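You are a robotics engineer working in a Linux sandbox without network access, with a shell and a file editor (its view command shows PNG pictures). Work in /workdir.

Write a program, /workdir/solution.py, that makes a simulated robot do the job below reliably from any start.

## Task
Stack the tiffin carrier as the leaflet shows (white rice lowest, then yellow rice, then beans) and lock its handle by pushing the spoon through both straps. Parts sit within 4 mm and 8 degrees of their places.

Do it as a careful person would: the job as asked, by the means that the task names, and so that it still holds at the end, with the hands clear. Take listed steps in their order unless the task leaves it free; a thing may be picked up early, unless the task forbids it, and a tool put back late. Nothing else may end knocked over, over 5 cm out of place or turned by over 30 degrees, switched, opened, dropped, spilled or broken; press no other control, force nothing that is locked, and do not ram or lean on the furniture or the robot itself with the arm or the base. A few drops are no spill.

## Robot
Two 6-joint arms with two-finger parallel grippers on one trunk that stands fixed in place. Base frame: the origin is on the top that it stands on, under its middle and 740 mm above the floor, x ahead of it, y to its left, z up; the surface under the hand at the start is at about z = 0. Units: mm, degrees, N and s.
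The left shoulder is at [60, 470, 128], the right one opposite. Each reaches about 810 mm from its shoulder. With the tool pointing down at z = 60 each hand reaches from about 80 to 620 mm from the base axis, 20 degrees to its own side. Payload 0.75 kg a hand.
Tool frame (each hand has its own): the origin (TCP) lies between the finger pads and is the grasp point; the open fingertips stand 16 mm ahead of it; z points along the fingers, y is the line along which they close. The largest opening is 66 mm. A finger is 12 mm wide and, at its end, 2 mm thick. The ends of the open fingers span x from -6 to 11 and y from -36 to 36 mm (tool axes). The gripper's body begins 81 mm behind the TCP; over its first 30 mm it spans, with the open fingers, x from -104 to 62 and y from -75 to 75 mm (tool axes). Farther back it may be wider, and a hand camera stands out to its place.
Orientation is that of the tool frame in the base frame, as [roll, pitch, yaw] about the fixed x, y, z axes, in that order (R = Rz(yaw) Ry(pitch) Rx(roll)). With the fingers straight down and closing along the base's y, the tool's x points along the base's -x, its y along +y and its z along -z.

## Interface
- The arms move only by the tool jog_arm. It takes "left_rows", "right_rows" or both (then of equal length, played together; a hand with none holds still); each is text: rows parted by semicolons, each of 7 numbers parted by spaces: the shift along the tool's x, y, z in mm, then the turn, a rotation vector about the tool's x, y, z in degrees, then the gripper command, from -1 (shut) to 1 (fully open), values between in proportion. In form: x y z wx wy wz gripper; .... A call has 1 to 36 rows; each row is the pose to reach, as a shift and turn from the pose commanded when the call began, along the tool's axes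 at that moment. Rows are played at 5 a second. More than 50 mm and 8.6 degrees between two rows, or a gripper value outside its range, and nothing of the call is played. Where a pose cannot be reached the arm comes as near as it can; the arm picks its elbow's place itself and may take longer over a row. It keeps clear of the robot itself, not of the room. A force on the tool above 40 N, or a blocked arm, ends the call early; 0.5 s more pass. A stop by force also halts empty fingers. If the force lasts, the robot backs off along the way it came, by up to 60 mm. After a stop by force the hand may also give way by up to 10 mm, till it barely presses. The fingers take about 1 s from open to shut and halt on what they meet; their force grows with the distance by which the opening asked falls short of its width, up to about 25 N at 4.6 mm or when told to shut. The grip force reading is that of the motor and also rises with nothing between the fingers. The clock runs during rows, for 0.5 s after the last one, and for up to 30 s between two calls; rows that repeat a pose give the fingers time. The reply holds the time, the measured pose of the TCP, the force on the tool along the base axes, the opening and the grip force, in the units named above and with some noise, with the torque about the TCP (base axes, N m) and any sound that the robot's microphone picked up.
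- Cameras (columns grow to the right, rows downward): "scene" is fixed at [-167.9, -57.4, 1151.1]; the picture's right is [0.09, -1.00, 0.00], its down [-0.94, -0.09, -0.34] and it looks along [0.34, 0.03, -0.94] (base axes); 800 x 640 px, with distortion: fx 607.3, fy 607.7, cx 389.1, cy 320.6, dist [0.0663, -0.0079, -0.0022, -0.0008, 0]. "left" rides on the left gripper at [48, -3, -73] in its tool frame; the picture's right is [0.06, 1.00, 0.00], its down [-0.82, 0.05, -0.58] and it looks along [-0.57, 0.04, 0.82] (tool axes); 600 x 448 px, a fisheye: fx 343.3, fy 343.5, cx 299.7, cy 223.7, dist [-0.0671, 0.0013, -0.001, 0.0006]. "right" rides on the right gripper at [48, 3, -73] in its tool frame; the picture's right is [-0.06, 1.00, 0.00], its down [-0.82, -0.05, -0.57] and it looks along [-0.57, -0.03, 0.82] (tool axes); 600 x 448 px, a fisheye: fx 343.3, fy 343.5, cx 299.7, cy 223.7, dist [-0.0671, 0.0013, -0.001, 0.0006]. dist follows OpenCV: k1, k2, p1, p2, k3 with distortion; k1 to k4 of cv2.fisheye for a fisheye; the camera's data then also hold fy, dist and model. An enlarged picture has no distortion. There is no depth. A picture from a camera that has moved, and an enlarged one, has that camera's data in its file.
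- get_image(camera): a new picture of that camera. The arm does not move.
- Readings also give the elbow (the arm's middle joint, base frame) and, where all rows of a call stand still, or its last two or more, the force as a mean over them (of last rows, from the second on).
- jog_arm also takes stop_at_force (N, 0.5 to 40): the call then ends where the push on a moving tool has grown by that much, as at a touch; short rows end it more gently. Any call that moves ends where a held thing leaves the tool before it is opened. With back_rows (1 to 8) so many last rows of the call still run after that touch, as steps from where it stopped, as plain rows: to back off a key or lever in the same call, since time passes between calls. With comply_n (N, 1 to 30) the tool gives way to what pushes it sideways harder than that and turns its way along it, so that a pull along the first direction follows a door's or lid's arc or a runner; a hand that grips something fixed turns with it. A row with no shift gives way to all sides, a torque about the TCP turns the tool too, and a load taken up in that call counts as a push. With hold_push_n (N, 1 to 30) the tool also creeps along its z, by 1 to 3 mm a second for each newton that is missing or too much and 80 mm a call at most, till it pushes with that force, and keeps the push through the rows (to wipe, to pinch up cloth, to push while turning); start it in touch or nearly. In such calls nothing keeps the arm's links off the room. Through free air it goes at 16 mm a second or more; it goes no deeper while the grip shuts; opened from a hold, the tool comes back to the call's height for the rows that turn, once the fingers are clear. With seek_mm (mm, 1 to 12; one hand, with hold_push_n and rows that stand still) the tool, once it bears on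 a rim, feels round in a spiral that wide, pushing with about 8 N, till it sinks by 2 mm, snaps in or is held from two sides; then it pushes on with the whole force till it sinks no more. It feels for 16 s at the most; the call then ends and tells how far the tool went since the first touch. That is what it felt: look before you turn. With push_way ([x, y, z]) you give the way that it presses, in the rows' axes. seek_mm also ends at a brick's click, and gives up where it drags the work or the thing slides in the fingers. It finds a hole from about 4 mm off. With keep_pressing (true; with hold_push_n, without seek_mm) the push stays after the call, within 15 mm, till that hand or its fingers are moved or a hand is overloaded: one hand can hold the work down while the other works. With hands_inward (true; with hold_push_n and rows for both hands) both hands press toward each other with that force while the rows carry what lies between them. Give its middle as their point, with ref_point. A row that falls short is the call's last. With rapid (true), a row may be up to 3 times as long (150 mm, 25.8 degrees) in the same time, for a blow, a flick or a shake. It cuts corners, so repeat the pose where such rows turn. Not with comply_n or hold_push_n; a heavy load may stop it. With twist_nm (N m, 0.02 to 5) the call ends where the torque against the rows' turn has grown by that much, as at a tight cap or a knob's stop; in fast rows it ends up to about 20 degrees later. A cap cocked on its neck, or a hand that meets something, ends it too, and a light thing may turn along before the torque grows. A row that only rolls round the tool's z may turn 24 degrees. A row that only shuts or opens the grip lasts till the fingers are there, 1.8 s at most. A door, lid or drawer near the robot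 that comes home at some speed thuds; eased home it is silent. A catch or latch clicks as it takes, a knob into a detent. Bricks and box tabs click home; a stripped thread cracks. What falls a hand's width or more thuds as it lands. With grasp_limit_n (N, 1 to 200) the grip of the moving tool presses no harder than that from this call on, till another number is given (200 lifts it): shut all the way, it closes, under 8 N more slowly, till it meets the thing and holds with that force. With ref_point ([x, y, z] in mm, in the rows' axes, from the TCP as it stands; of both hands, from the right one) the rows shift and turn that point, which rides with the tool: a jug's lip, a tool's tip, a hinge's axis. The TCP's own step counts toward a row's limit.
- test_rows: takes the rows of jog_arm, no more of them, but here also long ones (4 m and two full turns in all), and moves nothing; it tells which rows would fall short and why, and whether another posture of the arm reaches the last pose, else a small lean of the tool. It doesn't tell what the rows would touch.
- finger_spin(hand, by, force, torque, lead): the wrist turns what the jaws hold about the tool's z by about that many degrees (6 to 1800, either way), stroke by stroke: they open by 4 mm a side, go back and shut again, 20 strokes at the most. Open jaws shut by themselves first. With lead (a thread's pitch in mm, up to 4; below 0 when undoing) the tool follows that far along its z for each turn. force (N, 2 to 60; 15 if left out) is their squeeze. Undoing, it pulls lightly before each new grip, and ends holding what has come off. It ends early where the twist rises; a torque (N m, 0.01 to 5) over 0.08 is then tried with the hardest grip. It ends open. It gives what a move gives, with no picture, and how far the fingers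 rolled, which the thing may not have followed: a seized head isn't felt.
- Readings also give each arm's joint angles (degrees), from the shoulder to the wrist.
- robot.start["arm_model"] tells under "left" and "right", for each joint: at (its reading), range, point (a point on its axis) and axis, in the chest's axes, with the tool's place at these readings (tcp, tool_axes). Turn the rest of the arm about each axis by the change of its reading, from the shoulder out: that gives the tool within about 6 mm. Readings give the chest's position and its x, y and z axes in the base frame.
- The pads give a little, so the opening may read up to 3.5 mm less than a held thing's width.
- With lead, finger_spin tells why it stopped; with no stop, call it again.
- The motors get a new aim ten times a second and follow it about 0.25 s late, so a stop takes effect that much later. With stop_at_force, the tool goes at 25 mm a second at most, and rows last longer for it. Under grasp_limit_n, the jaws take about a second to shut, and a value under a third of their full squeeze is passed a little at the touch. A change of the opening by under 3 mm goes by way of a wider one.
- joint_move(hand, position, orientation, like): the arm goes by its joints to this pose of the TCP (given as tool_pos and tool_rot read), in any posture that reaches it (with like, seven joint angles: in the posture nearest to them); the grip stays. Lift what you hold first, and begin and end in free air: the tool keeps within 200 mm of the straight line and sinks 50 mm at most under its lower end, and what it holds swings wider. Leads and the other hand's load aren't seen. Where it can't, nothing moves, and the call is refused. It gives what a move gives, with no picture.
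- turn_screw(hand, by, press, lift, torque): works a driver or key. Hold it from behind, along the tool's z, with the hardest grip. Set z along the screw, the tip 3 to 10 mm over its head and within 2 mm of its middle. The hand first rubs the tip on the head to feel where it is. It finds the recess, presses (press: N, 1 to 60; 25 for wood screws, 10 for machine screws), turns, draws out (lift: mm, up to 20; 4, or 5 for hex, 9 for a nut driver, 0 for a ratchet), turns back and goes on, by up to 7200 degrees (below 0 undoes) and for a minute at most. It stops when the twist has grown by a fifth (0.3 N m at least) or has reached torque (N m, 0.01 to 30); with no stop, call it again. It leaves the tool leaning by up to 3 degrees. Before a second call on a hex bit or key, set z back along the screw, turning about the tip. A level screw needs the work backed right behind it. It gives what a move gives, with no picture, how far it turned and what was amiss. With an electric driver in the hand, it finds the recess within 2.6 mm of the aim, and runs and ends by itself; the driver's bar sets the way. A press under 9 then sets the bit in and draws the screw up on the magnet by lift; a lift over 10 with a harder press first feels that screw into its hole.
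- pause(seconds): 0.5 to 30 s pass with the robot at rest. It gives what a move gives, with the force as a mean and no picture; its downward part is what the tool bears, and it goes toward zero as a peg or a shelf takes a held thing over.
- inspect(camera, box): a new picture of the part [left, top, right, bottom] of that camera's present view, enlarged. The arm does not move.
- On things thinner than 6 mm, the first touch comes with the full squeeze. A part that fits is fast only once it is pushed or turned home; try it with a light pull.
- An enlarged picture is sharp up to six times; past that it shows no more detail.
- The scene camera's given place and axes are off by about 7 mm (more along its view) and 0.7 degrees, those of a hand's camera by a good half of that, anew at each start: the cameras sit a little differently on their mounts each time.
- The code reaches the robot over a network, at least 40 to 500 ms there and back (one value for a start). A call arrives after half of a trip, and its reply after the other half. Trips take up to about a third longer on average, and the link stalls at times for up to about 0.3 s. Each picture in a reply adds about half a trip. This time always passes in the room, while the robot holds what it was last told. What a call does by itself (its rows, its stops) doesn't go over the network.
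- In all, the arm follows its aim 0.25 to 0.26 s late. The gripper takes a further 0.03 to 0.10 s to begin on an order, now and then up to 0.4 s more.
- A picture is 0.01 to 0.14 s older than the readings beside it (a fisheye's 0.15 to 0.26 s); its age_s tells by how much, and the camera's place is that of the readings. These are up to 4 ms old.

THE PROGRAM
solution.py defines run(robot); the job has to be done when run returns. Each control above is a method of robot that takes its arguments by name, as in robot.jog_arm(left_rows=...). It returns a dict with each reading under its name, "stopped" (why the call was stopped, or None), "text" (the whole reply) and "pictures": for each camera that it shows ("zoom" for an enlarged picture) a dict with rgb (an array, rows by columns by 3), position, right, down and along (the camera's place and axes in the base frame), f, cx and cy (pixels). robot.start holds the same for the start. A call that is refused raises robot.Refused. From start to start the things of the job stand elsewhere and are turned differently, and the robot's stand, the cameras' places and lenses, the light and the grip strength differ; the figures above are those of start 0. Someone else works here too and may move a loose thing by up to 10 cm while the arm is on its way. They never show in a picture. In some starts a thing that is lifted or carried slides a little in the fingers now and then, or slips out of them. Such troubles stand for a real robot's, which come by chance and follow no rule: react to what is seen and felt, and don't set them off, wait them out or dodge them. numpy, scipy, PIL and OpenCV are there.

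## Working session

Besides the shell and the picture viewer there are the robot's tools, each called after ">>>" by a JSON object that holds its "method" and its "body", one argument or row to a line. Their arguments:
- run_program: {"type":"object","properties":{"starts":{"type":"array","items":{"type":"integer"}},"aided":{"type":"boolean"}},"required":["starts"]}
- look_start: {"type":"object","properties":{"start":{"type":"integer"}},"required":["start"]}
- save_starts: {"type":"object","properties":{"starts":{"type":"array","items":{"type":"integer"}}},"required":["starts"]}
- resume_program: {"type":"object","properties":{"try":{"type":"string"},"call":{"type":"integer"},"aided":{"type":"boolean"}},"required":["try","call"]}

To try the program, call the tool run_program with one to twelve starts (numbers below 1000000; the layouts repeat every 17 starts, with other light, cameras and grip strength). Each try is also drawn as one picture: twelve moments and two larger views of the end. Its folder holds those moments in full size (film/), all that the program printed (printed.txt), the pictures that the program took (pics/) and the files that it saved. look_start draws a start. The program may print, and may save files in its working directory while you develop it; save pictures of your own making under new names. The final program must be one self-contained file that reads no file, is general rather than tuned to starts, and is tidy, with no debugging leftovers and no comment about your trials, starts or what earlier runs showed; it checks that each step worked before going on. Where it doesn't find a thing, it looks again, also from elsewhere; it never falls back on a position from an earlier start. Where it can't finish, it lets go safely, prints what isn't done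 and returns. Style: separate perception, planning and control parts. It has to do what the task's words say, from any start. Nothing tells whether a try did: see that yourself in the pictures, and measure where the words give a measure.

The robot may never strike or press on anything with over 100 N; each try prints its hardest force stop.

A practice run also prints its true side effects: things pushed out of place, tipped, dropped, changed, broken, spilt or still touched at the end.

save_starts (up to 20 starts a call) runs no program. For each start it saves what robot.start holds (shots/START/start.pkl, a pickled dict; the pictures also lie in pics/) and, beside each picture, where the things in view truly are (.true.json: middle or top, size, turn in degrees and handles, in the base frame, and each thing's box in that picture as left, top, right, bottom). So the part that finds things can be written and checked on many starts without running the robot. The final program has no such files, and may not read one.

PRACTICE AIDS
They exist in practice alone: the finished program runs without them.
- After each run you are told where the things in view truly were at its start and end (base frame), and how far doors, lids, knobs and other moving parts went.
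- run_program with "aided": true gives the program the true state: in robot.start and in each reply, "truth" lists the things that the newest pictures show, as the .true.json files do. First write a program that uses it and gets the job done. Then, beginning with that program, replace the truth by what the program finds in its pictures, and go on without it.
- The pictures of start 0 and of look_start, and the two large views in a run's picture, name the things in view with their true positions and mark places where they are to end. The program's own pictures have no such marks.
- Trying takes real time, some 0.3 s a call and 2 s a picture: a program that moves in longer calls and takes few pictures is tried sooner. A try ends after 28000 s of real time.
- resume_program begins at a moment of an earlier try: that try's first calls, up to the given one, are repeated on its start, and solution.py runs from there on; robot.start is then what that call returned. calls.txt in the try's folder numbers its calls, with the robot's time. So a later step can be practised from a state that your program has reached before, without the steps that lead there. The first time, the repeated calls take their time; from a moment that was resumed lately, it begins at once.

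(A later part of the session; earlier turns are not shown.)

View /workdir/dev/m0.png

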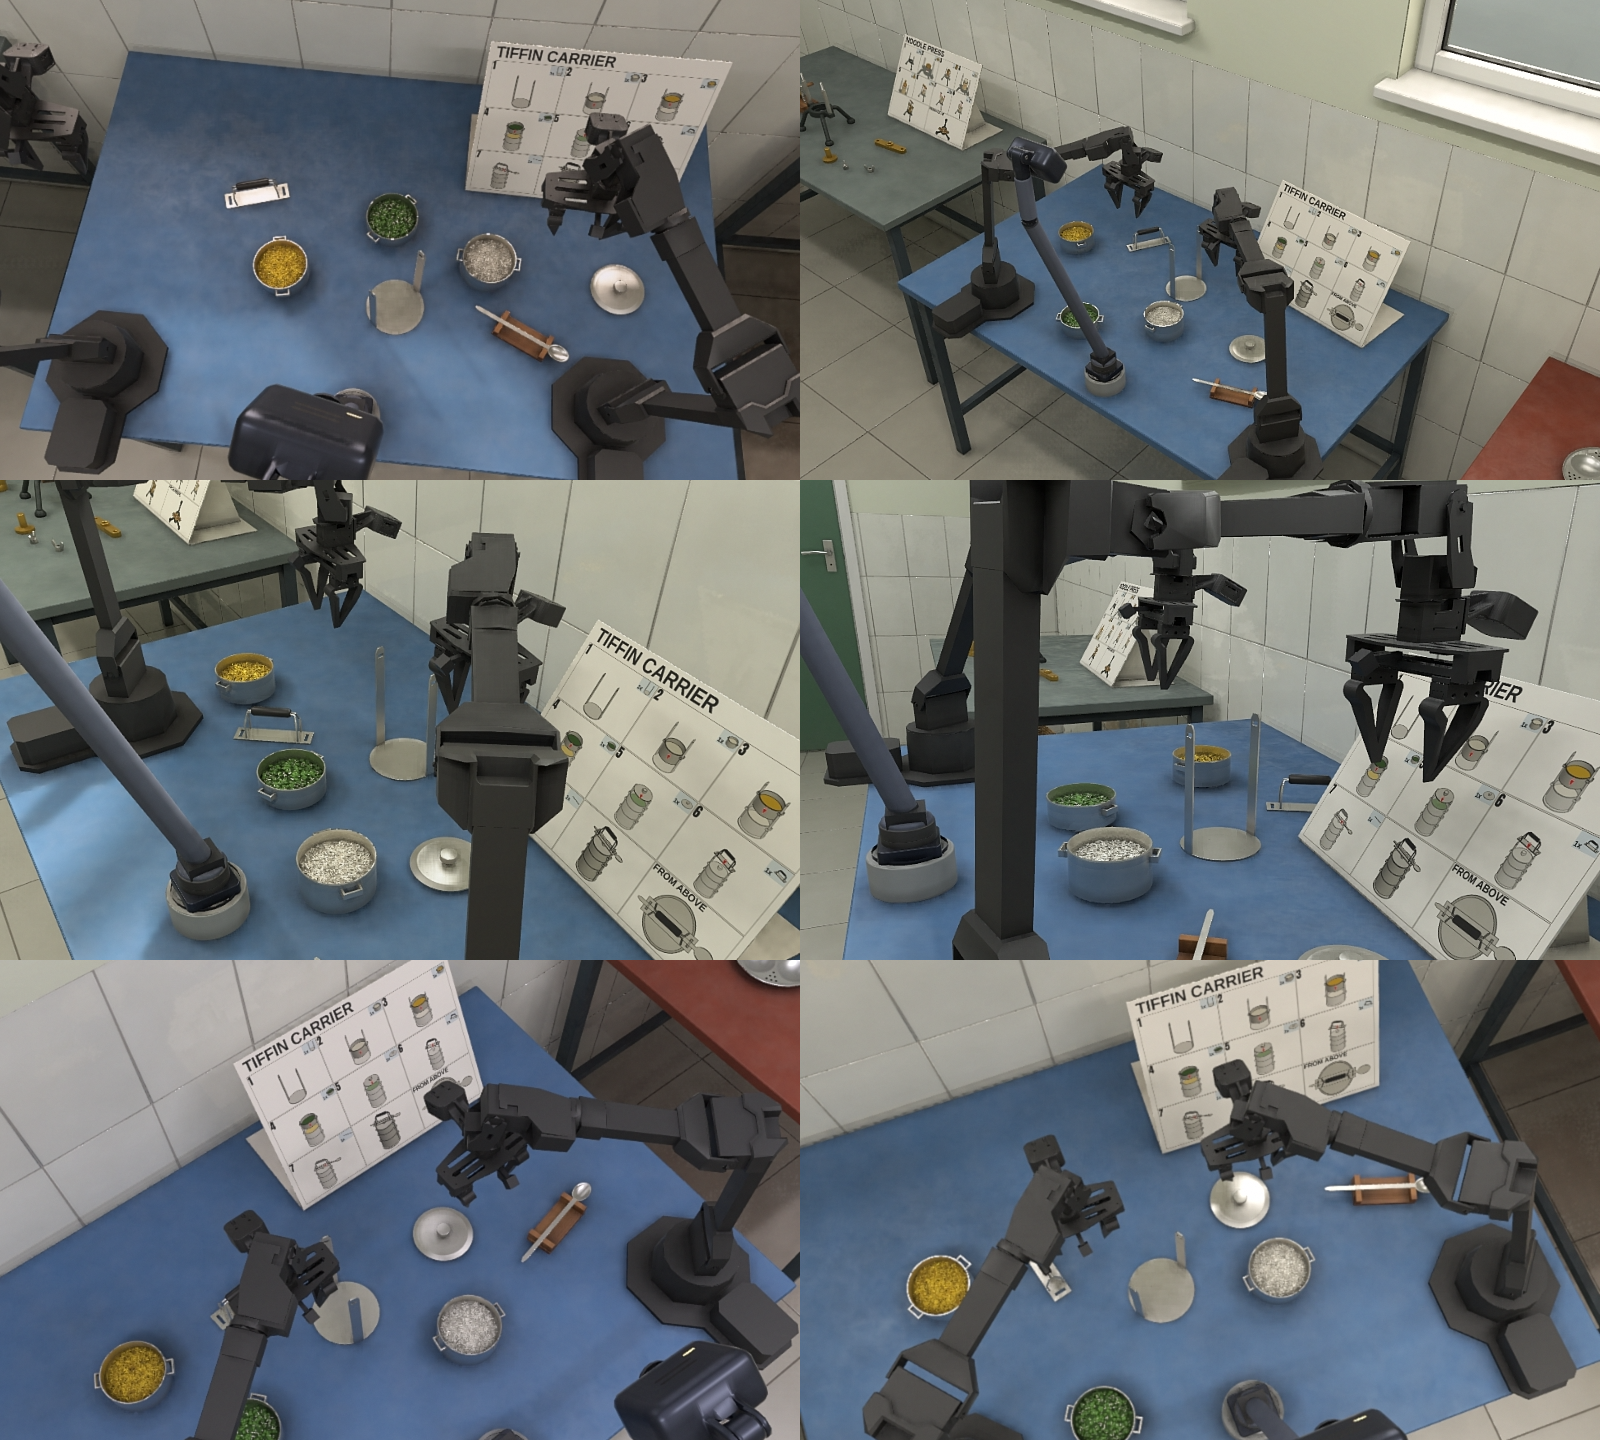

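View /workdir/dev/m1.png

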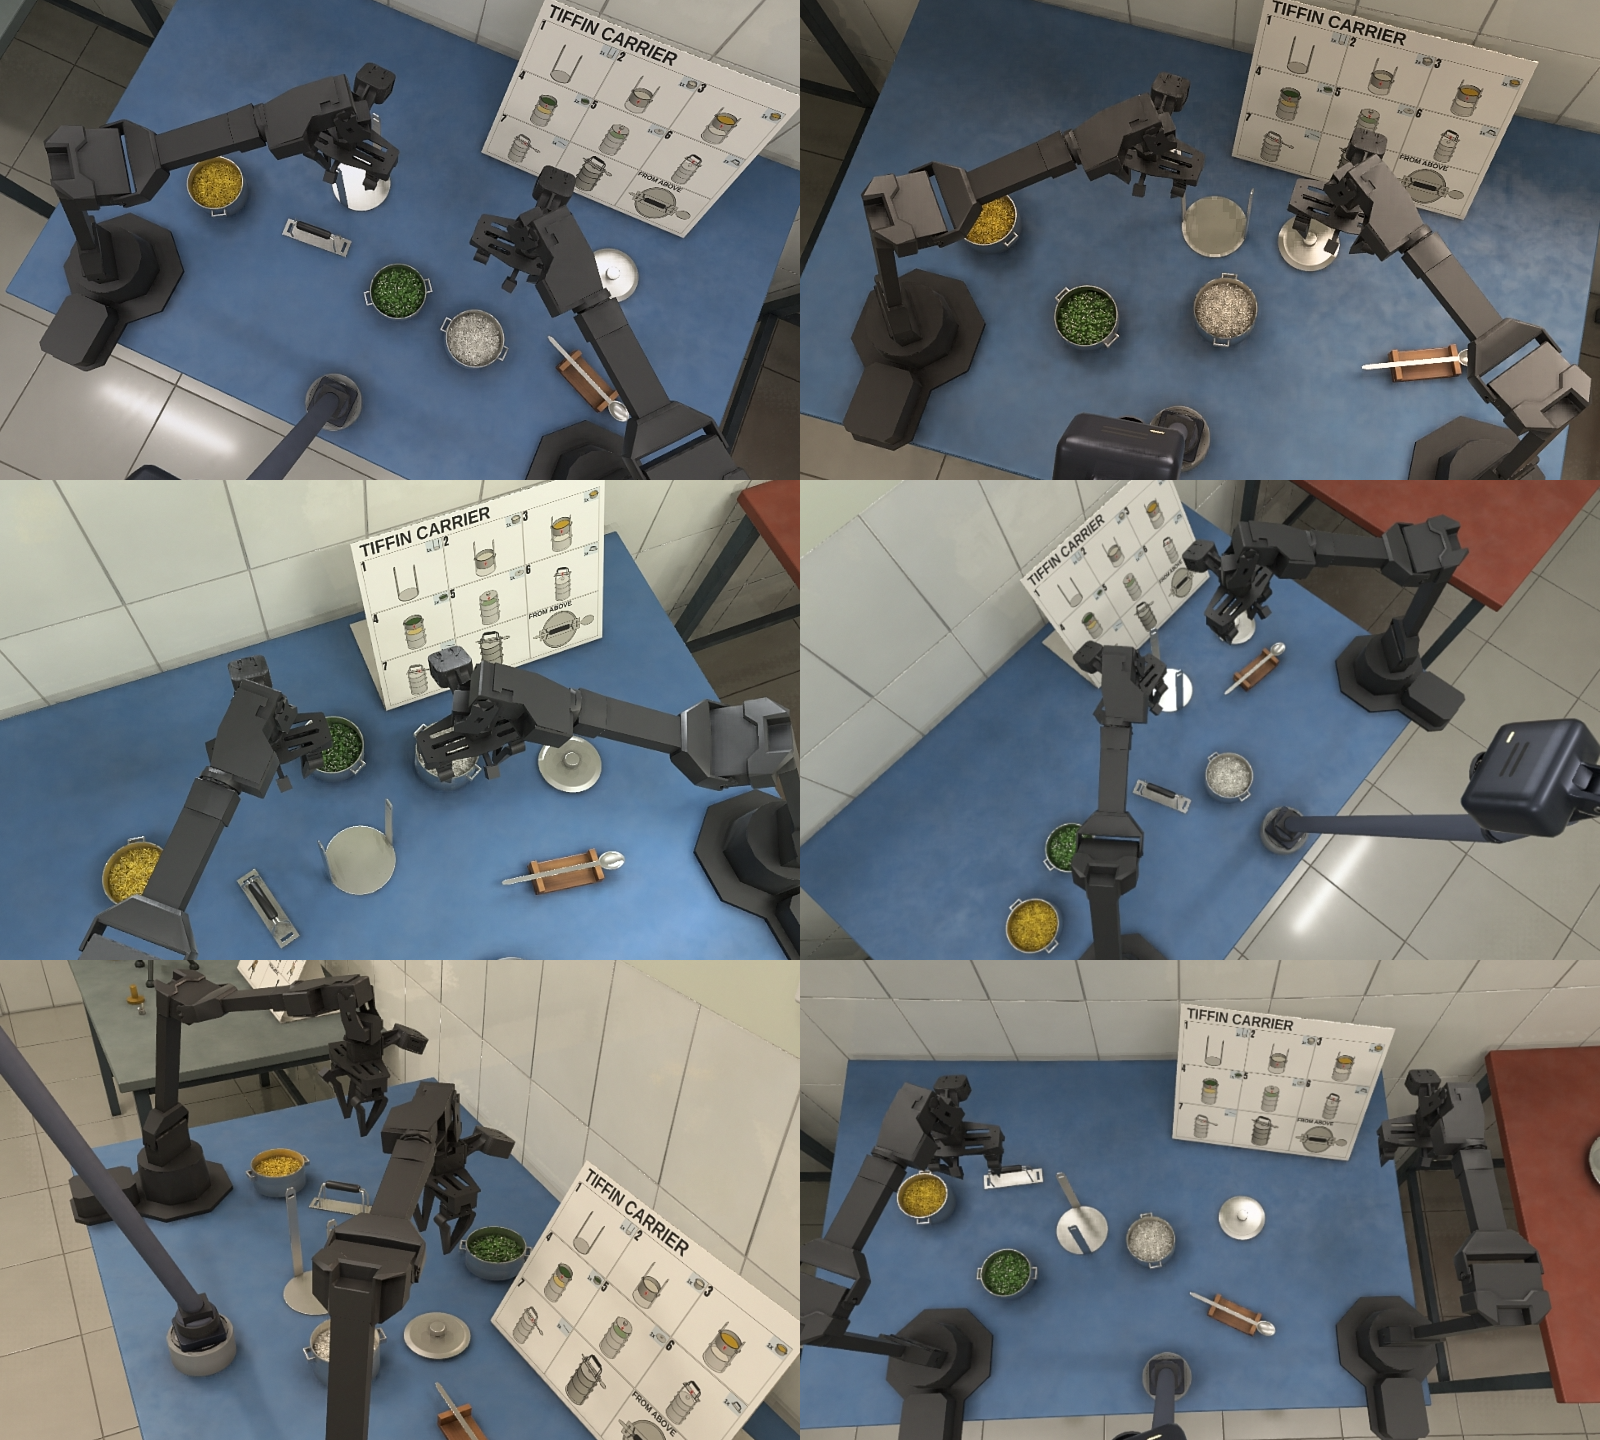

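View /workdir/dev/m2.png

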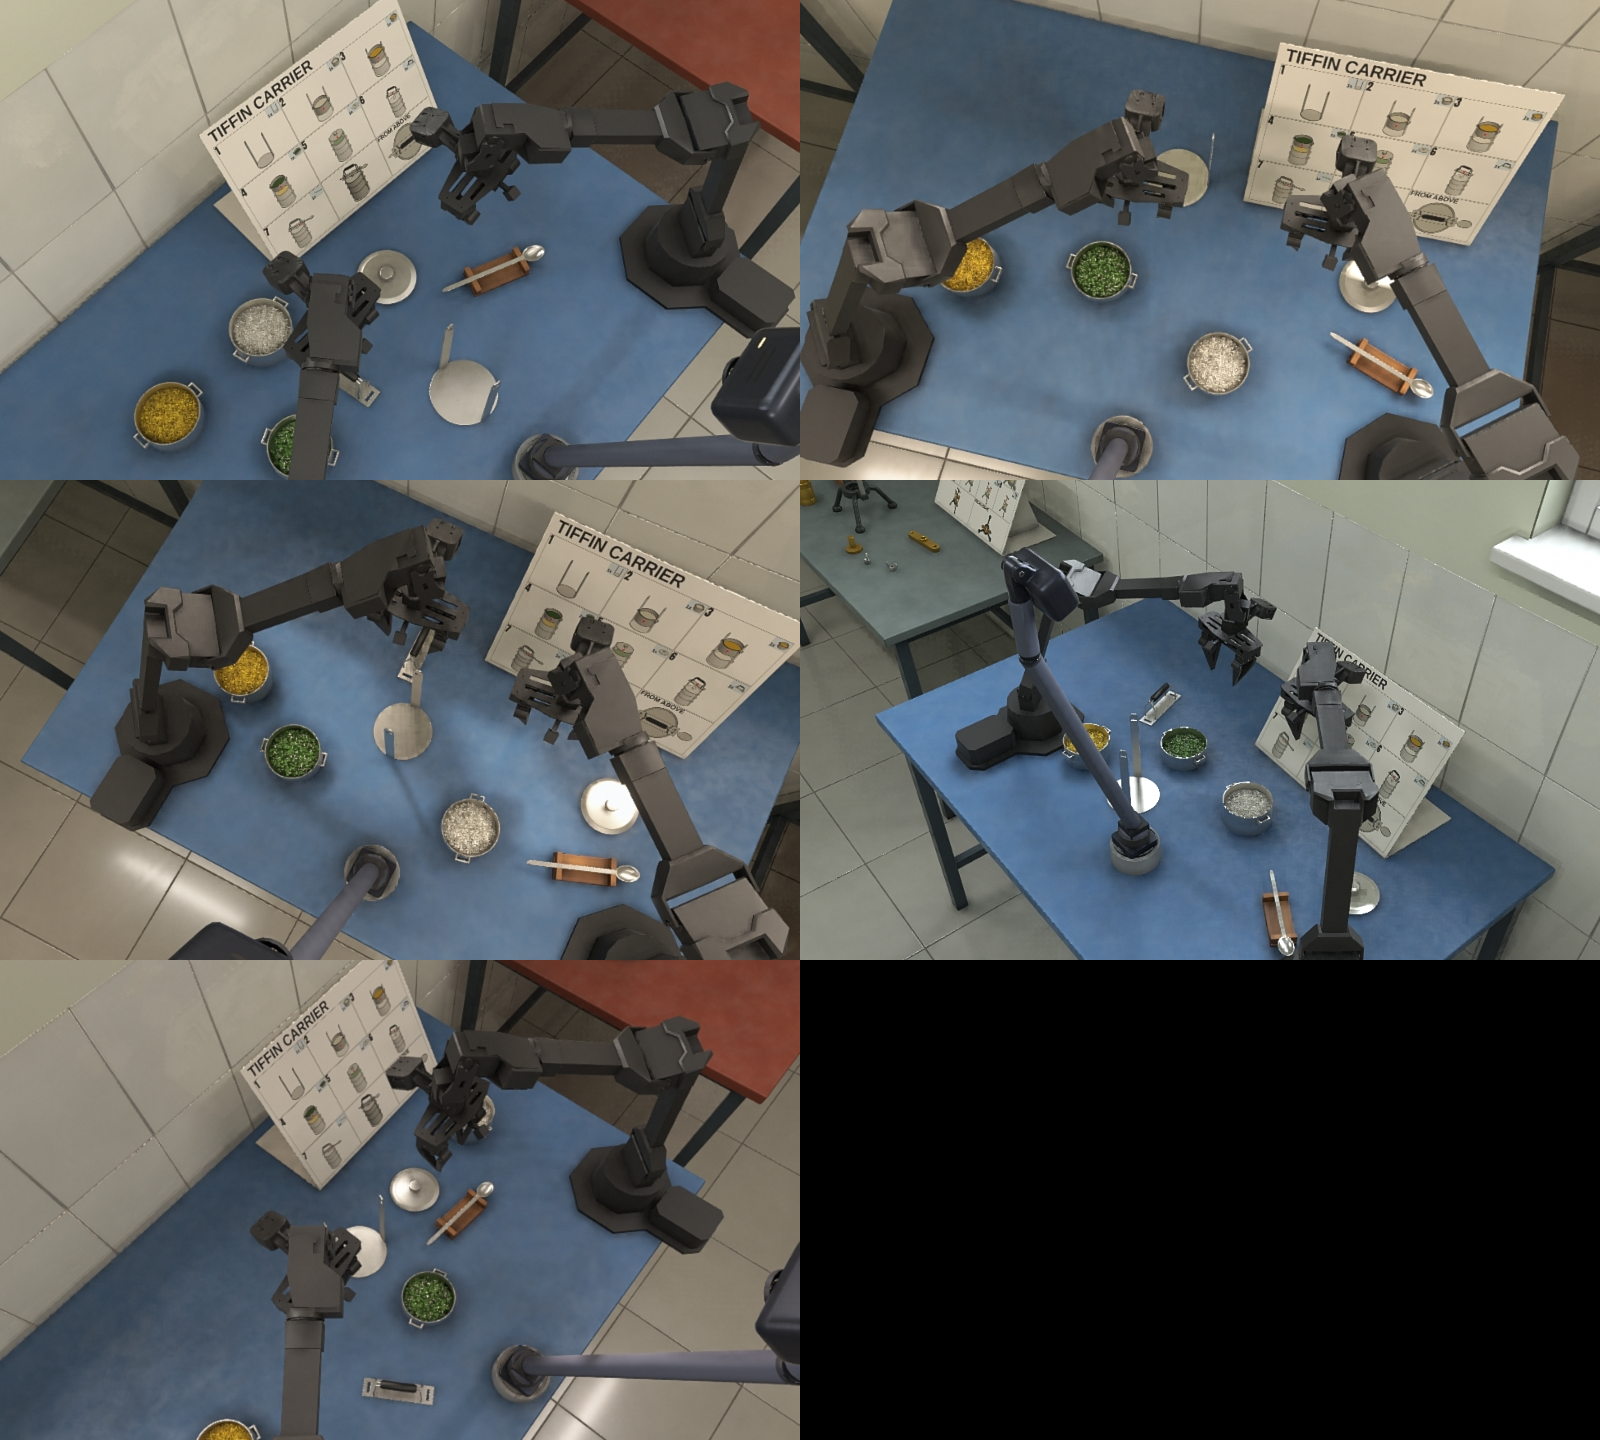

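```bash
cd /workdir; cat > solution.py <<'EOF'
import numpy as np, cv2
def run(robot):
    print(robot.start.keys())
    print(robot.start['truth'])
    def z(name, box):
        r = robot.inspect(camera='scene', box=[int(b) for b in box])
        p = r['pictures']['zoom']
        print(name, box, {k:(v if k!='rgb' else v.shape) for k,v in p.items()})
        print(r['text'])
    import json
    r = robot.get_image(camera='scene')
    print(r['truth'])
    for t in r['truth']:
        l,tp,rr,b = t['box']
        if t['name']=='leaflet': continue
        z(t['name'], [max(l-8,0),max(tp-8,0),min(rr+8,799),min(b+8,639)])
    for box in [(540,190,680,300),(640,220,790,340),(520,270,660,380),(640,300,790,430),(500,340,640,440),(560,390,720,500)]:
        z('leaf',box)
EOF
```

```text
(no output)
```

>>> {"method": "run_program", "body": {
  "starts": [3,2],
  "aided": true
}}

```text
start 3: the program crashed; ended at 1 s after 1 calls; force stops 0; side effects: none; picture: runs/002_start3/film.png
truly, at the start (base frame, mm): tiffin carrier frame middle [406.0, -13.0, 92.0], turned 15.0 degrees; deep tiffin tier middle [227.0, -84.0, 29.0], turned 153.0 degrees; medium tiffin tier middle [484.0, 261.0, 25.0], turned 31.0 degrees; shallow tiffin tier middle [240.0, 141.0, 21.0], turned 124.0 degrees; tiffin lid middle [401.0, -355.0, 12.0], turned -90.0 degrees; carrier handle middle [595.0, 72.0, 29.0], turned -25.0 degrees; locking spoon middle [256.0, -310.0, 23.0], turned -120.0 degrees; leaflet middle [604.0, -248.0, 133.0], turned -93.0 degrees; spoon block middle [252.0, -316.0, 12.0], turned -120.0 degrees
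truly, at the end (base frame, mm): tiffin carrier frame middle [406.0, -13.0, 92.0], turned 15.0 degrees; deep tiffin tier middle [227.0, -84.0, 29.0], turned 153.0 degrees; medium tiffin tier middle [484.0, 261.0, 25.0], turned 31.0 degrees; shallow tiffin tier middle [240.0, 141.0, 21.0], turned 124.0 degrees; tiffin lid middle [401.0, -355.0, 12.0], turned -90.0 degrees; carrier handle middle [595.0, 72.0, 29.0], turned -25.0 degrees; locking spoon middle [256.0, -310.0, 23.0], turned -120.0 degrees; leaflet middle [604.0, -248.0, 133.0], turned -93.0 degrees; spoon block middle [252.0, -316.0, 12.0], turned -120.0 degrees
0, 50.0]}, {'name': 'shallow tiffin tier', 'centre': [240.0, 141.0, 21.0], 'size': [124.0, 104.0, 42.0], 'yaw': 124.0, 'tilt': 0, 'foot_top_z': [0.0, 42.0]}, {'name': 'tiffin lid', 'centre': [401.0, -355.0, 12.0], 'size': [106.0, 106.0, 24.0], 'yaw': -90.0, 'tilt': 0, 'foot_top_z': [0.0, 24.0]}, {'name': 'carrier handle', 'centre': [595.0, 72.0, 29.0], 'size': [132.0, 34.0, 58.0], 'yaw': -25.0, 'tilt': 0, 'foot_top_z': [0.0, 58.0]}, {'name': 'locking spoon', 'centre': [256.0, -310.0, 23.0], 'size': [199.0, 29.0, 7.0], 'yaw': -120.0, 'tilt': 0, 'foot_top_z': [19.0, 26.0]}, {'name': 'leaflet', 'centre': [604.0, -248.0, 133.0], 'size': [420.0, 193.0, 265.0], 'yaw': -93.0, 'tilt': 0, 'foot_top_z': [0.0, 265.0]}, {'name': 'spoon block', 'centre': [252.0, -316.0, 12.0], 'size': [110.0, 50.0, 24.0], 'yaw': -120.0, 'tilt': 0, 'foot_top_z': [0.0, 24.0]}]
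[{'name': 'tiffin carrier frame', 'centre': [406.0, -13.0, 92.0], 'size': [116.0, 116.0, 185.0], 'yaw': 15.0, 'tilt': 0, 'foot_top_z': [0.0, 185.0]}, {'name': 'deep tiffin tier', 'centre': [227.0, -84.0, 29.0], 'size': [124.0, 104.0, 58.0], 'yaw': 153.0, 'tilt': 0, 'foot_top_z': [0.0, 58.0]}, {'name': 'medium tiffin tier', 'centre': [484.0, 261.0, 25.0], 'size': [124.0, 104.0, 50.0], 'yaw': 31.0, 'tilt': 0, 'foot_top_z': [0.0, 50.0]}, {'name': 'shallow tiffin tier', 'centre': [240.0, 141.0, 21.0], 'size': [124.0, 104.0, 42.0], 'yaw': 124.0, 'tilt': 0, 'foot_top_z': [0.0, 42.0]}, {'name': 'tiffin lid', 'centre': [401.0, -355.0, 12.0], 'size': [106.0, 106.0, 24.0], 'yaw': -90.0, 'tilt': 0, 'foot_top_z': [0.0, 24.0]}, {'name': 'carrier handle', 'centre': [595.0, 72.0, 29.0], 'size': [132.0, 34.0, 58.0], 'yaw': -25.0, 'tilt': 0, 'foot_top_z': [0.0, 58.0]}, {'name': 'locking spoon', 'centre': [256.0, -310.0, 23.0], 'size': [199.0, 29.0, 7.0], 'yaw': -120.0, 'tilt': 0, 'foot_top_z': [19.0, 26.0]}, {'name': 'leaflet', 'centre': [604.0, -248.0, 133.0], 'size': [420.0, 193.0, 265.0], 'yaw': -93.0, 'tilt': 0, 'foot_top_z': [0.0, 265.0]}, {'name': 'spoon block', 'centre': [252.0, -316.0, 12.0], 'size': [110.0, 50.0, 24.0], 'yaw': -120.0, 'tilt': 0, 'foot_top_z': [0.0, 24.0]}]
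Traceback (most recent call last):
  File "solution.py", line 14, in run
    l,tp,rr,b = t['box']
                ~^^^^^^^
KeyError: 'box'

start 2: the program crashed; ended at 0 s after 1 calls; force stops 0; side effects: none; picture: runs/002_start2/film.png
truly, at the start (base frame, mm): tiffin carrier frame middle [393.0, 138.0, 92.0], turned 102.0 degrees; deep tiffin tier middle [159.0, -52.0, 29.0], turned 80.0 degrees; medium tiffin tier middle [266.0, 472.0, 25.0], turned -158.0 degrees; shallow tiffin tier middle [203.0, 165.0, 21.0], turned 22.0 degrees; tiffin lid middle [307.0, -100.0, 12.0], turned 0.0 degrees; carrier handle middle [242.0, 312.0, 29.0], turned 141.0 degrees; locking spoon middle [64.0, -258.0, 23.0], turned -93.0 degrees; leaflet middle [528.0, -236.0, 133.0], turned -95.0 degrees; spoon block middle [63.0, -265.0, 12.0], turned -93.0 degrees
truly, at the end (base frame, mm): tiffin carrier frame middle [393.0, 138.0, 92.0], turned 102.0 degrees; deep tiffin tier middle [159.0, -52.0, 29.0], turned 80.0 degrees; medium tiffin tier middle [266.0, 472.0, 25.0], turned -158.0 degrees; shallow tiffin tier middle [203.0, 165.0, 21.0], turned 22.0 degrees; tiffin lid middle [307.0, -100.0, 12.0], turned 0.0 degrees; carrier handle middle [242.0, 312.0, 29.0], turned 141.0 degrees; locking spoon middle [64.0, -258.0, 23.0], turned -93.0 degrees; leaflet middle [528.0, -236.0, 133.0], turned -95.0 degrees; spoon block middle [63.0, -265.0, 12.0], turned -93.0 degrees
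op_z': [0.0, 50.0]}, {'name': 'shallow tiffin tier', 'centre': [203.0, 165.0, 21.0], 'size': [124.0, 104.0, 42.0], 'yaw': 22.0, 'tilt': 0, 'foot_top_z': [0.0, 42.0]}, {'name': 'tiffin lid', 'centre': [307.0, -100.0, 12.0], 'size': [106.0, 106.0, 24.0], 'yaw': 0.0, 'tilt': 0, 'foot_top_z': [0.0, 24.0]}, {'name': 'carrier handle', 'centre': [242.0, 312.0, 29.0], 'size': [132.0, 34.0, 58.0], 'yaw': 141.0, 'tilt': 0, 'foot_top_z': [0.0, 58.0]}, {'name': 'locking spoon', 'centre': [64.0, -258.0, 23.0], 'size': [199.0, 29.0, 7.0], 'yaw': -93.0, 'tilt': 0, 'foot_top_z': [19.0, 26.0]}, {'name': 'leaflet', 'centre': [528.0, -236.0, 133.0], 'size': [420.0, 193.0, 265.0], 'yaw': -95.0, 'tilt': 0, 'foot_top_z': [0.0, 265.0]}, {'name': 'spoon block', 'centre': [63.0, -265.0, 12.0], 'size': [110.0, 50.0, 24.0], 'yaw': -93.0, 'tilt': 0, 'foot_top_z': [0.0, 24.0]}]
[{'name': 'tiffin carrier frame', 'centre': [393.0, 138.0, 92.0], 'size': [116.0, 116.0, 185.0], 'yaw': 102.0, 'tilt': 0, 'foot_top_z': [0.0, 185.0]}, {'name': 'deep tiffin tier', 'centre': [159.0, -52.0, 29.0], 'size': [124.0, 104.0, 58.0], 'yaw': 80.0, 'tilt': 0, 'foot_top_z': [0.0, 58.0]}, {'name': 'medium tiffin tier', 'centre': [266.0, 472.0, 25.0], 'size': [124.0, 104.0, 50.0], 'yaw': -158.0, 'tilt': 0, 'foot_top_z': [0.0, 50.0]}, {'name': 'shallow tiffin tier', 'centre': [203.0, 165.0, 21.0], 'size': [124.0, 104.0, 42.0], 'yaw': 22.0, 'tilt': 0, 'foot_top_z': [0.0, 42.0]}, {'name': 'tiffin lid', 'centre': [307.0, -100.0, 12.0], 'size': [106.0, 106.0, 24.0], 'yaw': 0.0, 'tilt': 0, 'foot_top_z': [0.0, 24.0]}, {'name': 'carrier handle', 'centre': [242.0, 312.0, 29.0], 'size': [132.0, 34.0, 58.0], 'yaw': 141.0, 'tilt': 0, 'foot_top_z': [0.0, 58.0]}, {'name': 'locking spoon', 'centre': [64.0, -258.0, 23.0], 'size': [199.0,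 29.0, 7.0], 'yaw': -93.0, 'tilt': 0, 'foot_top_z': [19.0, 26.0]}, {'name': 'leaflet', 'centre': [528.0, -236.0, 133.0], 'size': [420.0, 193.0, 265.0], 'yaw': -95.0, 'tilt': 0, 'foot_top_z': [0.0, 265.0]}, {'name': 'spoon block', 'centre': [63.0, -265.0, 12.0], 'size': [110.0, 50.0, 24.0], 'yaw': -93.0, 'tilt': 0, 'foot_top_z': [0.0, 24.0]}]
Traceback (most recent call last):
  File "solution.py", line 14, in run
    l,tp,rr,b = t['box']
                ~^^^^^^^
KeyError: 'box'
```

```bash
cd /workdir; cat > solution.py <<'EOF'
import numpy as np, cv2, json
def proj(p, X):
    d = np.asarray(X,float)-p['position']
    return p['cx']+p['f']*(d@p['right'])/(d@p['along']), p['cy']+p['f']*(d@p['down'])/(d@p['along'])
def run(robot):
    P = robot.start['pictures']['scene']
    def z(name, box):
        try:
            r = robot.inspect(camera='scene', box=[int(b) for b in box])
        except robot.Refused as e:
            print(name, e)
    for t in robot.start['truth']:
        if t['name'] in('leaflet','spoon block'): continue
        c=np.array(t['centre']); u,v=proj(P,c); d=np.linalg.norm(c-P['position']); h=max(t['size'])*0.62*P['f']/d
        z(t['name'], [max(u-h,0),max(v-h,0),min(u+h,799),min(v+h,639)])
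        if 'frame' in t['name']:
            u,v=proj(P,c+[0,0,75]); z('top',[u-55,v-40,u+55,v+40])
    for box in [(540,190,680,300),(640,220,790,340),(520,270,660,380),(640,300,790,430),(500,340,640,440),(560,390,720,500)]:
        z('leaf',box)
EOF
```

```text
(no output)
```

>>> {"method": "run_program", "body": {
  "starts": [3,2],
  "aided": true
}}

```text
start 3: the program ran to its end; ended at 7 s after 14 calls; force stops 0; side effects: none; picture: runs/003_start3/film.png
truly, at the start (base frame, mm): tiffin carrier frame middle [406.0, -13.0, 92.0], turned 15.0 degrees; deep tiffin tier middle [227.0, -84.0, 29.0], turned 153.0 degrees; medium tiffin tier middle [484.0, 261.0, 25.0], turned 31.0 degrees; shallow tiffin tier middle [240.0, 141.0, 21.0], turned 124.0 degrees; tiffin lid middle [401.0, -355.0, 12.0], turned -90.0 degrees; carrier handle middle [595.0, 72.0, 29.0], turned -25.0 degrees; locking spoon middle [256.0, -310.0, 23.0], turned -120.0 degrees; leaflet middle [604.0, -248.0, 133.0], turned -93.0 degrees; spoon block middle [252.0, -316.0, 12.0], turned -120.0 degrees
truly, at the end (base frame, mm): tiffin carrier frame middle [406.0, -13.0, 92.0], turned 15.0 degrees; deep tiffin tier middle [227.0, -84.0, 29.0], turned 153.0 degrees; medium tiffin tier middle [484.0, 261.0, 25.0], turned 31.0 degrees; shallow tiffin tier middle [240.0, 141.0, 21.0], turned 124.0 degrees; tiffin lid middle [401.0, -355.0, 12.0], turned -90.0 degrees; carrier handle middle [595.0, 72.0, 29.0], turned -25.0 degrees; locking spoon middle [256.0, -310.0, 23.0], turned -120.0 degrees; leaflet middle [604.0, -248.0, 133.0], turned -93.0 degrees; spoon block middle [252.0, -316.0, 12.0], turned -120.0 degrees

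start 2: the program ran to its end; ended at 4 s after 14 calls; force stops 0; side effects: none; picture: runs/003_start2/film.png
truly, at the start (base frame, mm): tiffin carrier frame middle [393.0, 138.0, 92.0], turned 102.0 degrees; deep tiffin tier middle [159.0, -52.0, 29.0], turned 80.0 degrees; medium tiffin tier middle [266.0, 472.0, 25.0], turned -158.0 degrees; shallow tiffin tier middle [203.0, 165.0, 21.0], turned 22.0 degrees; tiffin lid middle [307.0, -100.0, 12.0], turned 0.0 degrees; carrier handle middle [242.0, 312.0, 29.0], turned 141.0 degrees; locking spoon middle [64.0, -258.0, 23.0], turned -93.0 degrees; leaflet middle [528.0, -236.0, 133.0], turned -95.0 degrees; spoon block middle [63.0, -265.0, 12.0], turned -93.0 degrees
truly, at the end (base frame, mm): tiffin carrier frame middle [393.0, 138.0, 92.0], turned 102.0 degrees; deep tiffin tier middle [159.0, -52.0, 29.0], turned 80.0 degrees; medium tiffin tier middle [266.0, 472.0, 25.0], turned -158.0 degrees; shallow tiffin tier middle [203.0, 165.0, 21.0], turned 22.0 degrees; tiffin lid middle [307.0, -100.0, 12.0], turned 0.0 degrees; carrier handle middle [242.0, 312.0, 29.0], turned 141.0 degrees; locking spoon middle [64.0, -258.0, 23.0], turned -93.0 degrees; leaflet middle [528.0, -236.0, 133.0], turned -95.0 degrees; spoon block middle [63.0, -265.0, 12.0], turned -93.0 degrees
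```

```bash
cd /workdir; ls runs/*/ runs/003_start3/pics; cat runs/003_start3/pics/001*.json; python3 -c "
import cv2,glob
for f in sorted(glob.glob('runs/003_start3/pics/*.png')): print(f,cv2.imread(f).shape)"
```

```text
runs/002_start2/:
calls.txt
film
film.png
pics
printed.txt
solution.py

runs/002_start3/:
calls.txt
film
film.png
pics
printed.txt
solution.py

runs/003_start2/:
calls.txt
film
film.png
pics
printed.txt
solution.py

runs/003_start3/:
calls.txt
film
film.png
pics
printed.txt
solution.py

runs/003_start3/pics:
000_left.json
000_left.png
000_right.json
000_right.png
000_scene.json
000_scene.png
001_zoom.json
001_zoom.png
002_zoom.json
002_zoom.png
003_zoom.json
003_zoom.png
004_zoom.json
004_zoom.png
005_zoom.json
005_zoom.png
006_zoom.json
006_zoom.png
007_zoom.json
007_zoom.png
008_zoom.json
008_zoom.png
009_zoom.json
009_zoom.png
010_zoom.json
010_zoom.png
012_zoom.json
012_zoom.png
013_zoom.json
013_zoom.png
014_zoom.json
014_zoom.png
015_zoom.json
015_zoom.png
{"position": [31.8, -850.3, 411.9], "right": [0.9382, -0.3462, 0.0], "down": [-0.1138, -0.3084, -0.9444], "along": [0.327, 0.886, -0.3288], "f": 2708.4, "cx": 230.8, "cy": 318.1, "age_s": 0.073}runs/003_start3/pics/000_left.png (448, 600, 3)
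runs/003_start3/pics/000_right.png (448, 600, 3)
runs/003_start3/pics/000_scene.png (640, 800, 3)
runs/003_start3/pics/001_zoom.png (640, 800, 3)
runs/003_start3/pics/002_zoom.png (640, 800, 3)
runs/003_start3/pics/003_zoom.png (640, 800, 3)
runs/003_start3/pics/004_zoom.png (640, 800, 3)
runs/003_start3/pics/005_zoom.png (640, 800, 3)
runs/003_start3/pics/006_zoom.png (640, 800, 3)
runs/003_start3/pics/007_zoom.png (640, 800, 3)
runs/003_start3/pics/008_zoom.png (640, 800, 3)
runs/003_start3/pics/009_zoom.png (640, 800, 3)
runs/003_start3/pics/010_zoom.png (640, 800, 3)
runs/003_start3/pics/012_zoom.png (640, 800, 3)
runs/003_start3/pics/013_zoom.png (640, 800, 3)
runs/003_start3/pics/014_zoom.png (640, 800, 3)
runs/003_start3/pics/015_zoom.png (640, 800, 3)
```

```bash
cd /workdir; cat > dev/mont.py <<'EOF'
import cv2,sys,numpy as np
out=sys.argv[1]; cols=int(sys.argv[2]); sc=float(sys.argv[3])
ims=[cv2.imread(f) for f in sys.argv[4:]]
ims=[cv2.resize(i,None,fx=sc,fy=sc,interpolation=cv2.INTER_AREA if sc<1 else cv2.INTER_CUBIC) for i in ims]
H=max(i.shape[0] for i in ims);W=max(i.shape[1] for i in ims)
rows=(len(ims)+cols-1)//cols
M=np.zeros((rows*H,cols*W,3),np.uint8)
for k,(i,f) in enumerate(zip(ims,sys.argv[4:])):
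    r,c=divmod(k,cols); M[r*H:r*H+i.shape[0],c*W:c*W+i.shape[1]]=i
    cv2.putText(M,f.split('/')[-1][:-4],(c*W+3,r*H+12),0,0.45,(0,255,255),1)
cv2.imwrite(out,M)
EOF
p=runs/003_start3/pics; python3 dev/mont.py dev/a.png 2 1 $p/001_zoom.png $p/002_zoom.png $p/003_zoom.png $p/007_zoom.png
p=runs/003_start2/pics; ls $p | grep png | tr '\n' ' '; python3 dev/mont.py dev/b.png 3 0.7 $p/010_zoom.png $p/011_zoom.png $p/012_zoom.png $p/013_zoom.png $p/014_zoom.png $p/009_zoom.png
```

```text
000_left.png 000_right.png 000_scene.png 001_zoom.png 002_zoom.png 003_zoom.png 004_zoom.png 005_zoom.png 006_zoom.png 007_zoom.png 008_zoom.png 009_zoom.png 010_zoom.png 011_zoom.png 012_zoom.png 013_zoom.png 014_zoom.png 
```

View /workdir/dev/a.png

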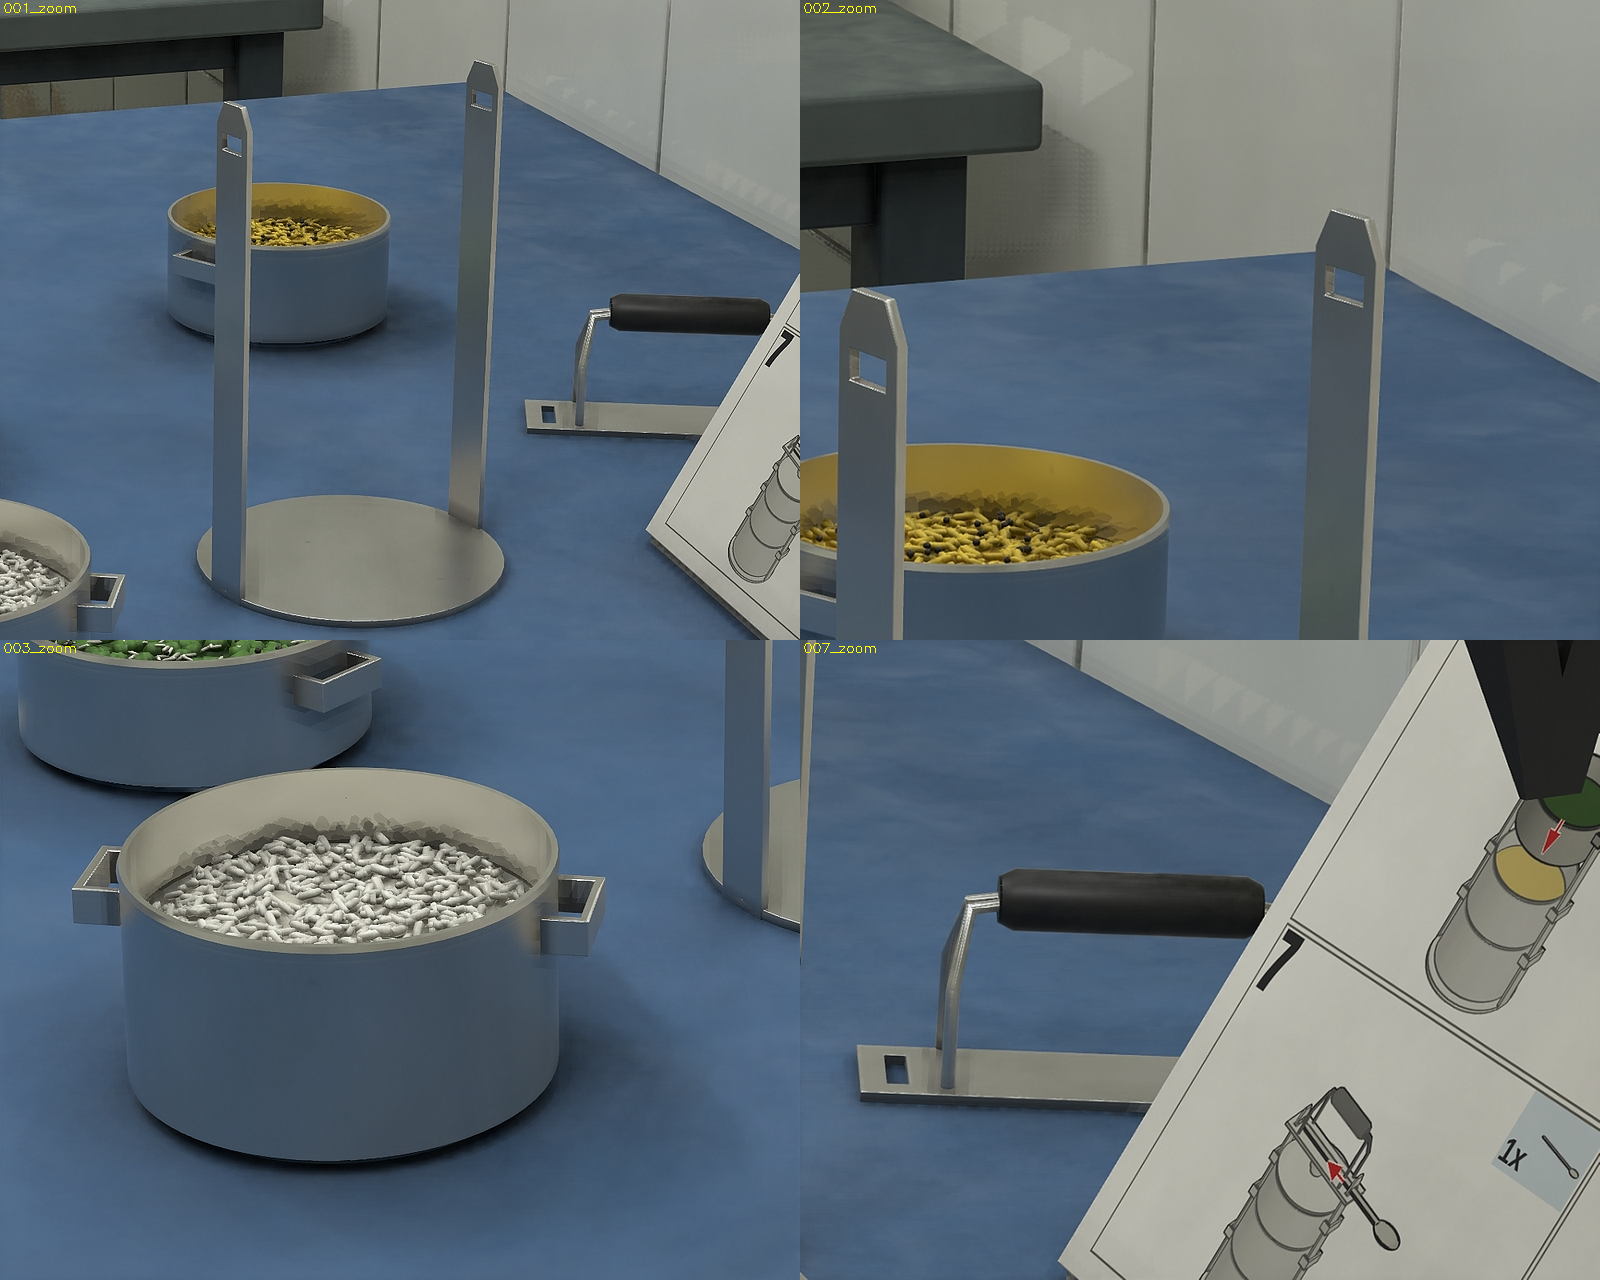

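View /workdir/dev/b.png

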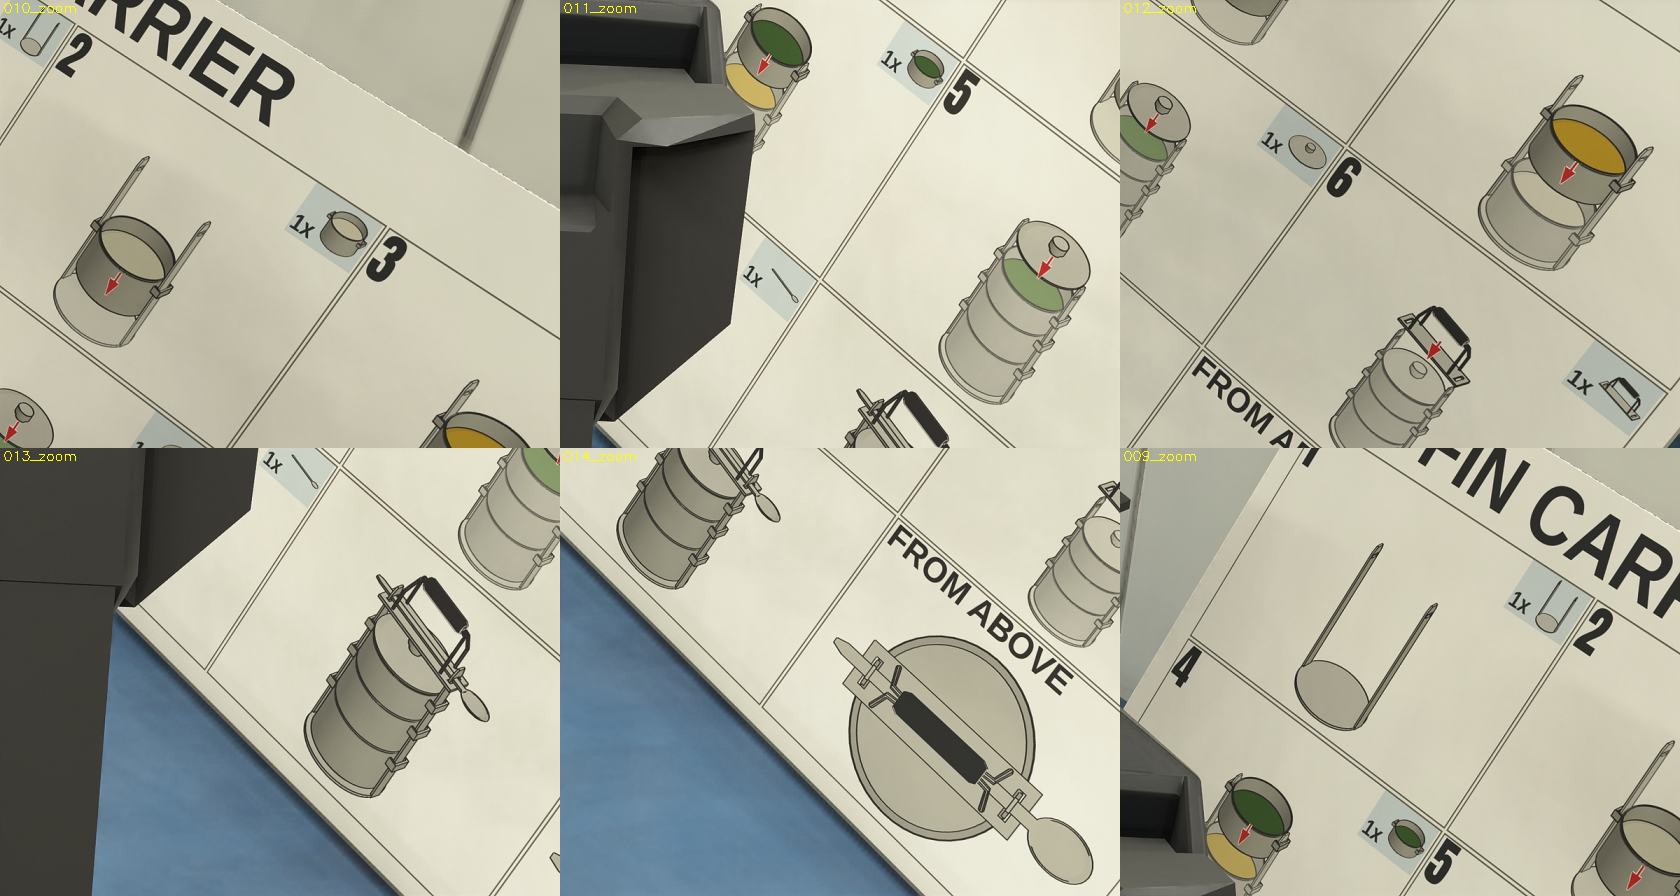

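```bash
cd /workdir; p=runs/003_start2/pics; q=runs/003_start3/pics; python3 dev/mont.py dev/a.png 2 1 $p/014_zoom.png $p/006_zoom.png $p/007_zoom.png $q/008_zoom.png
```

```text
(no output)
```

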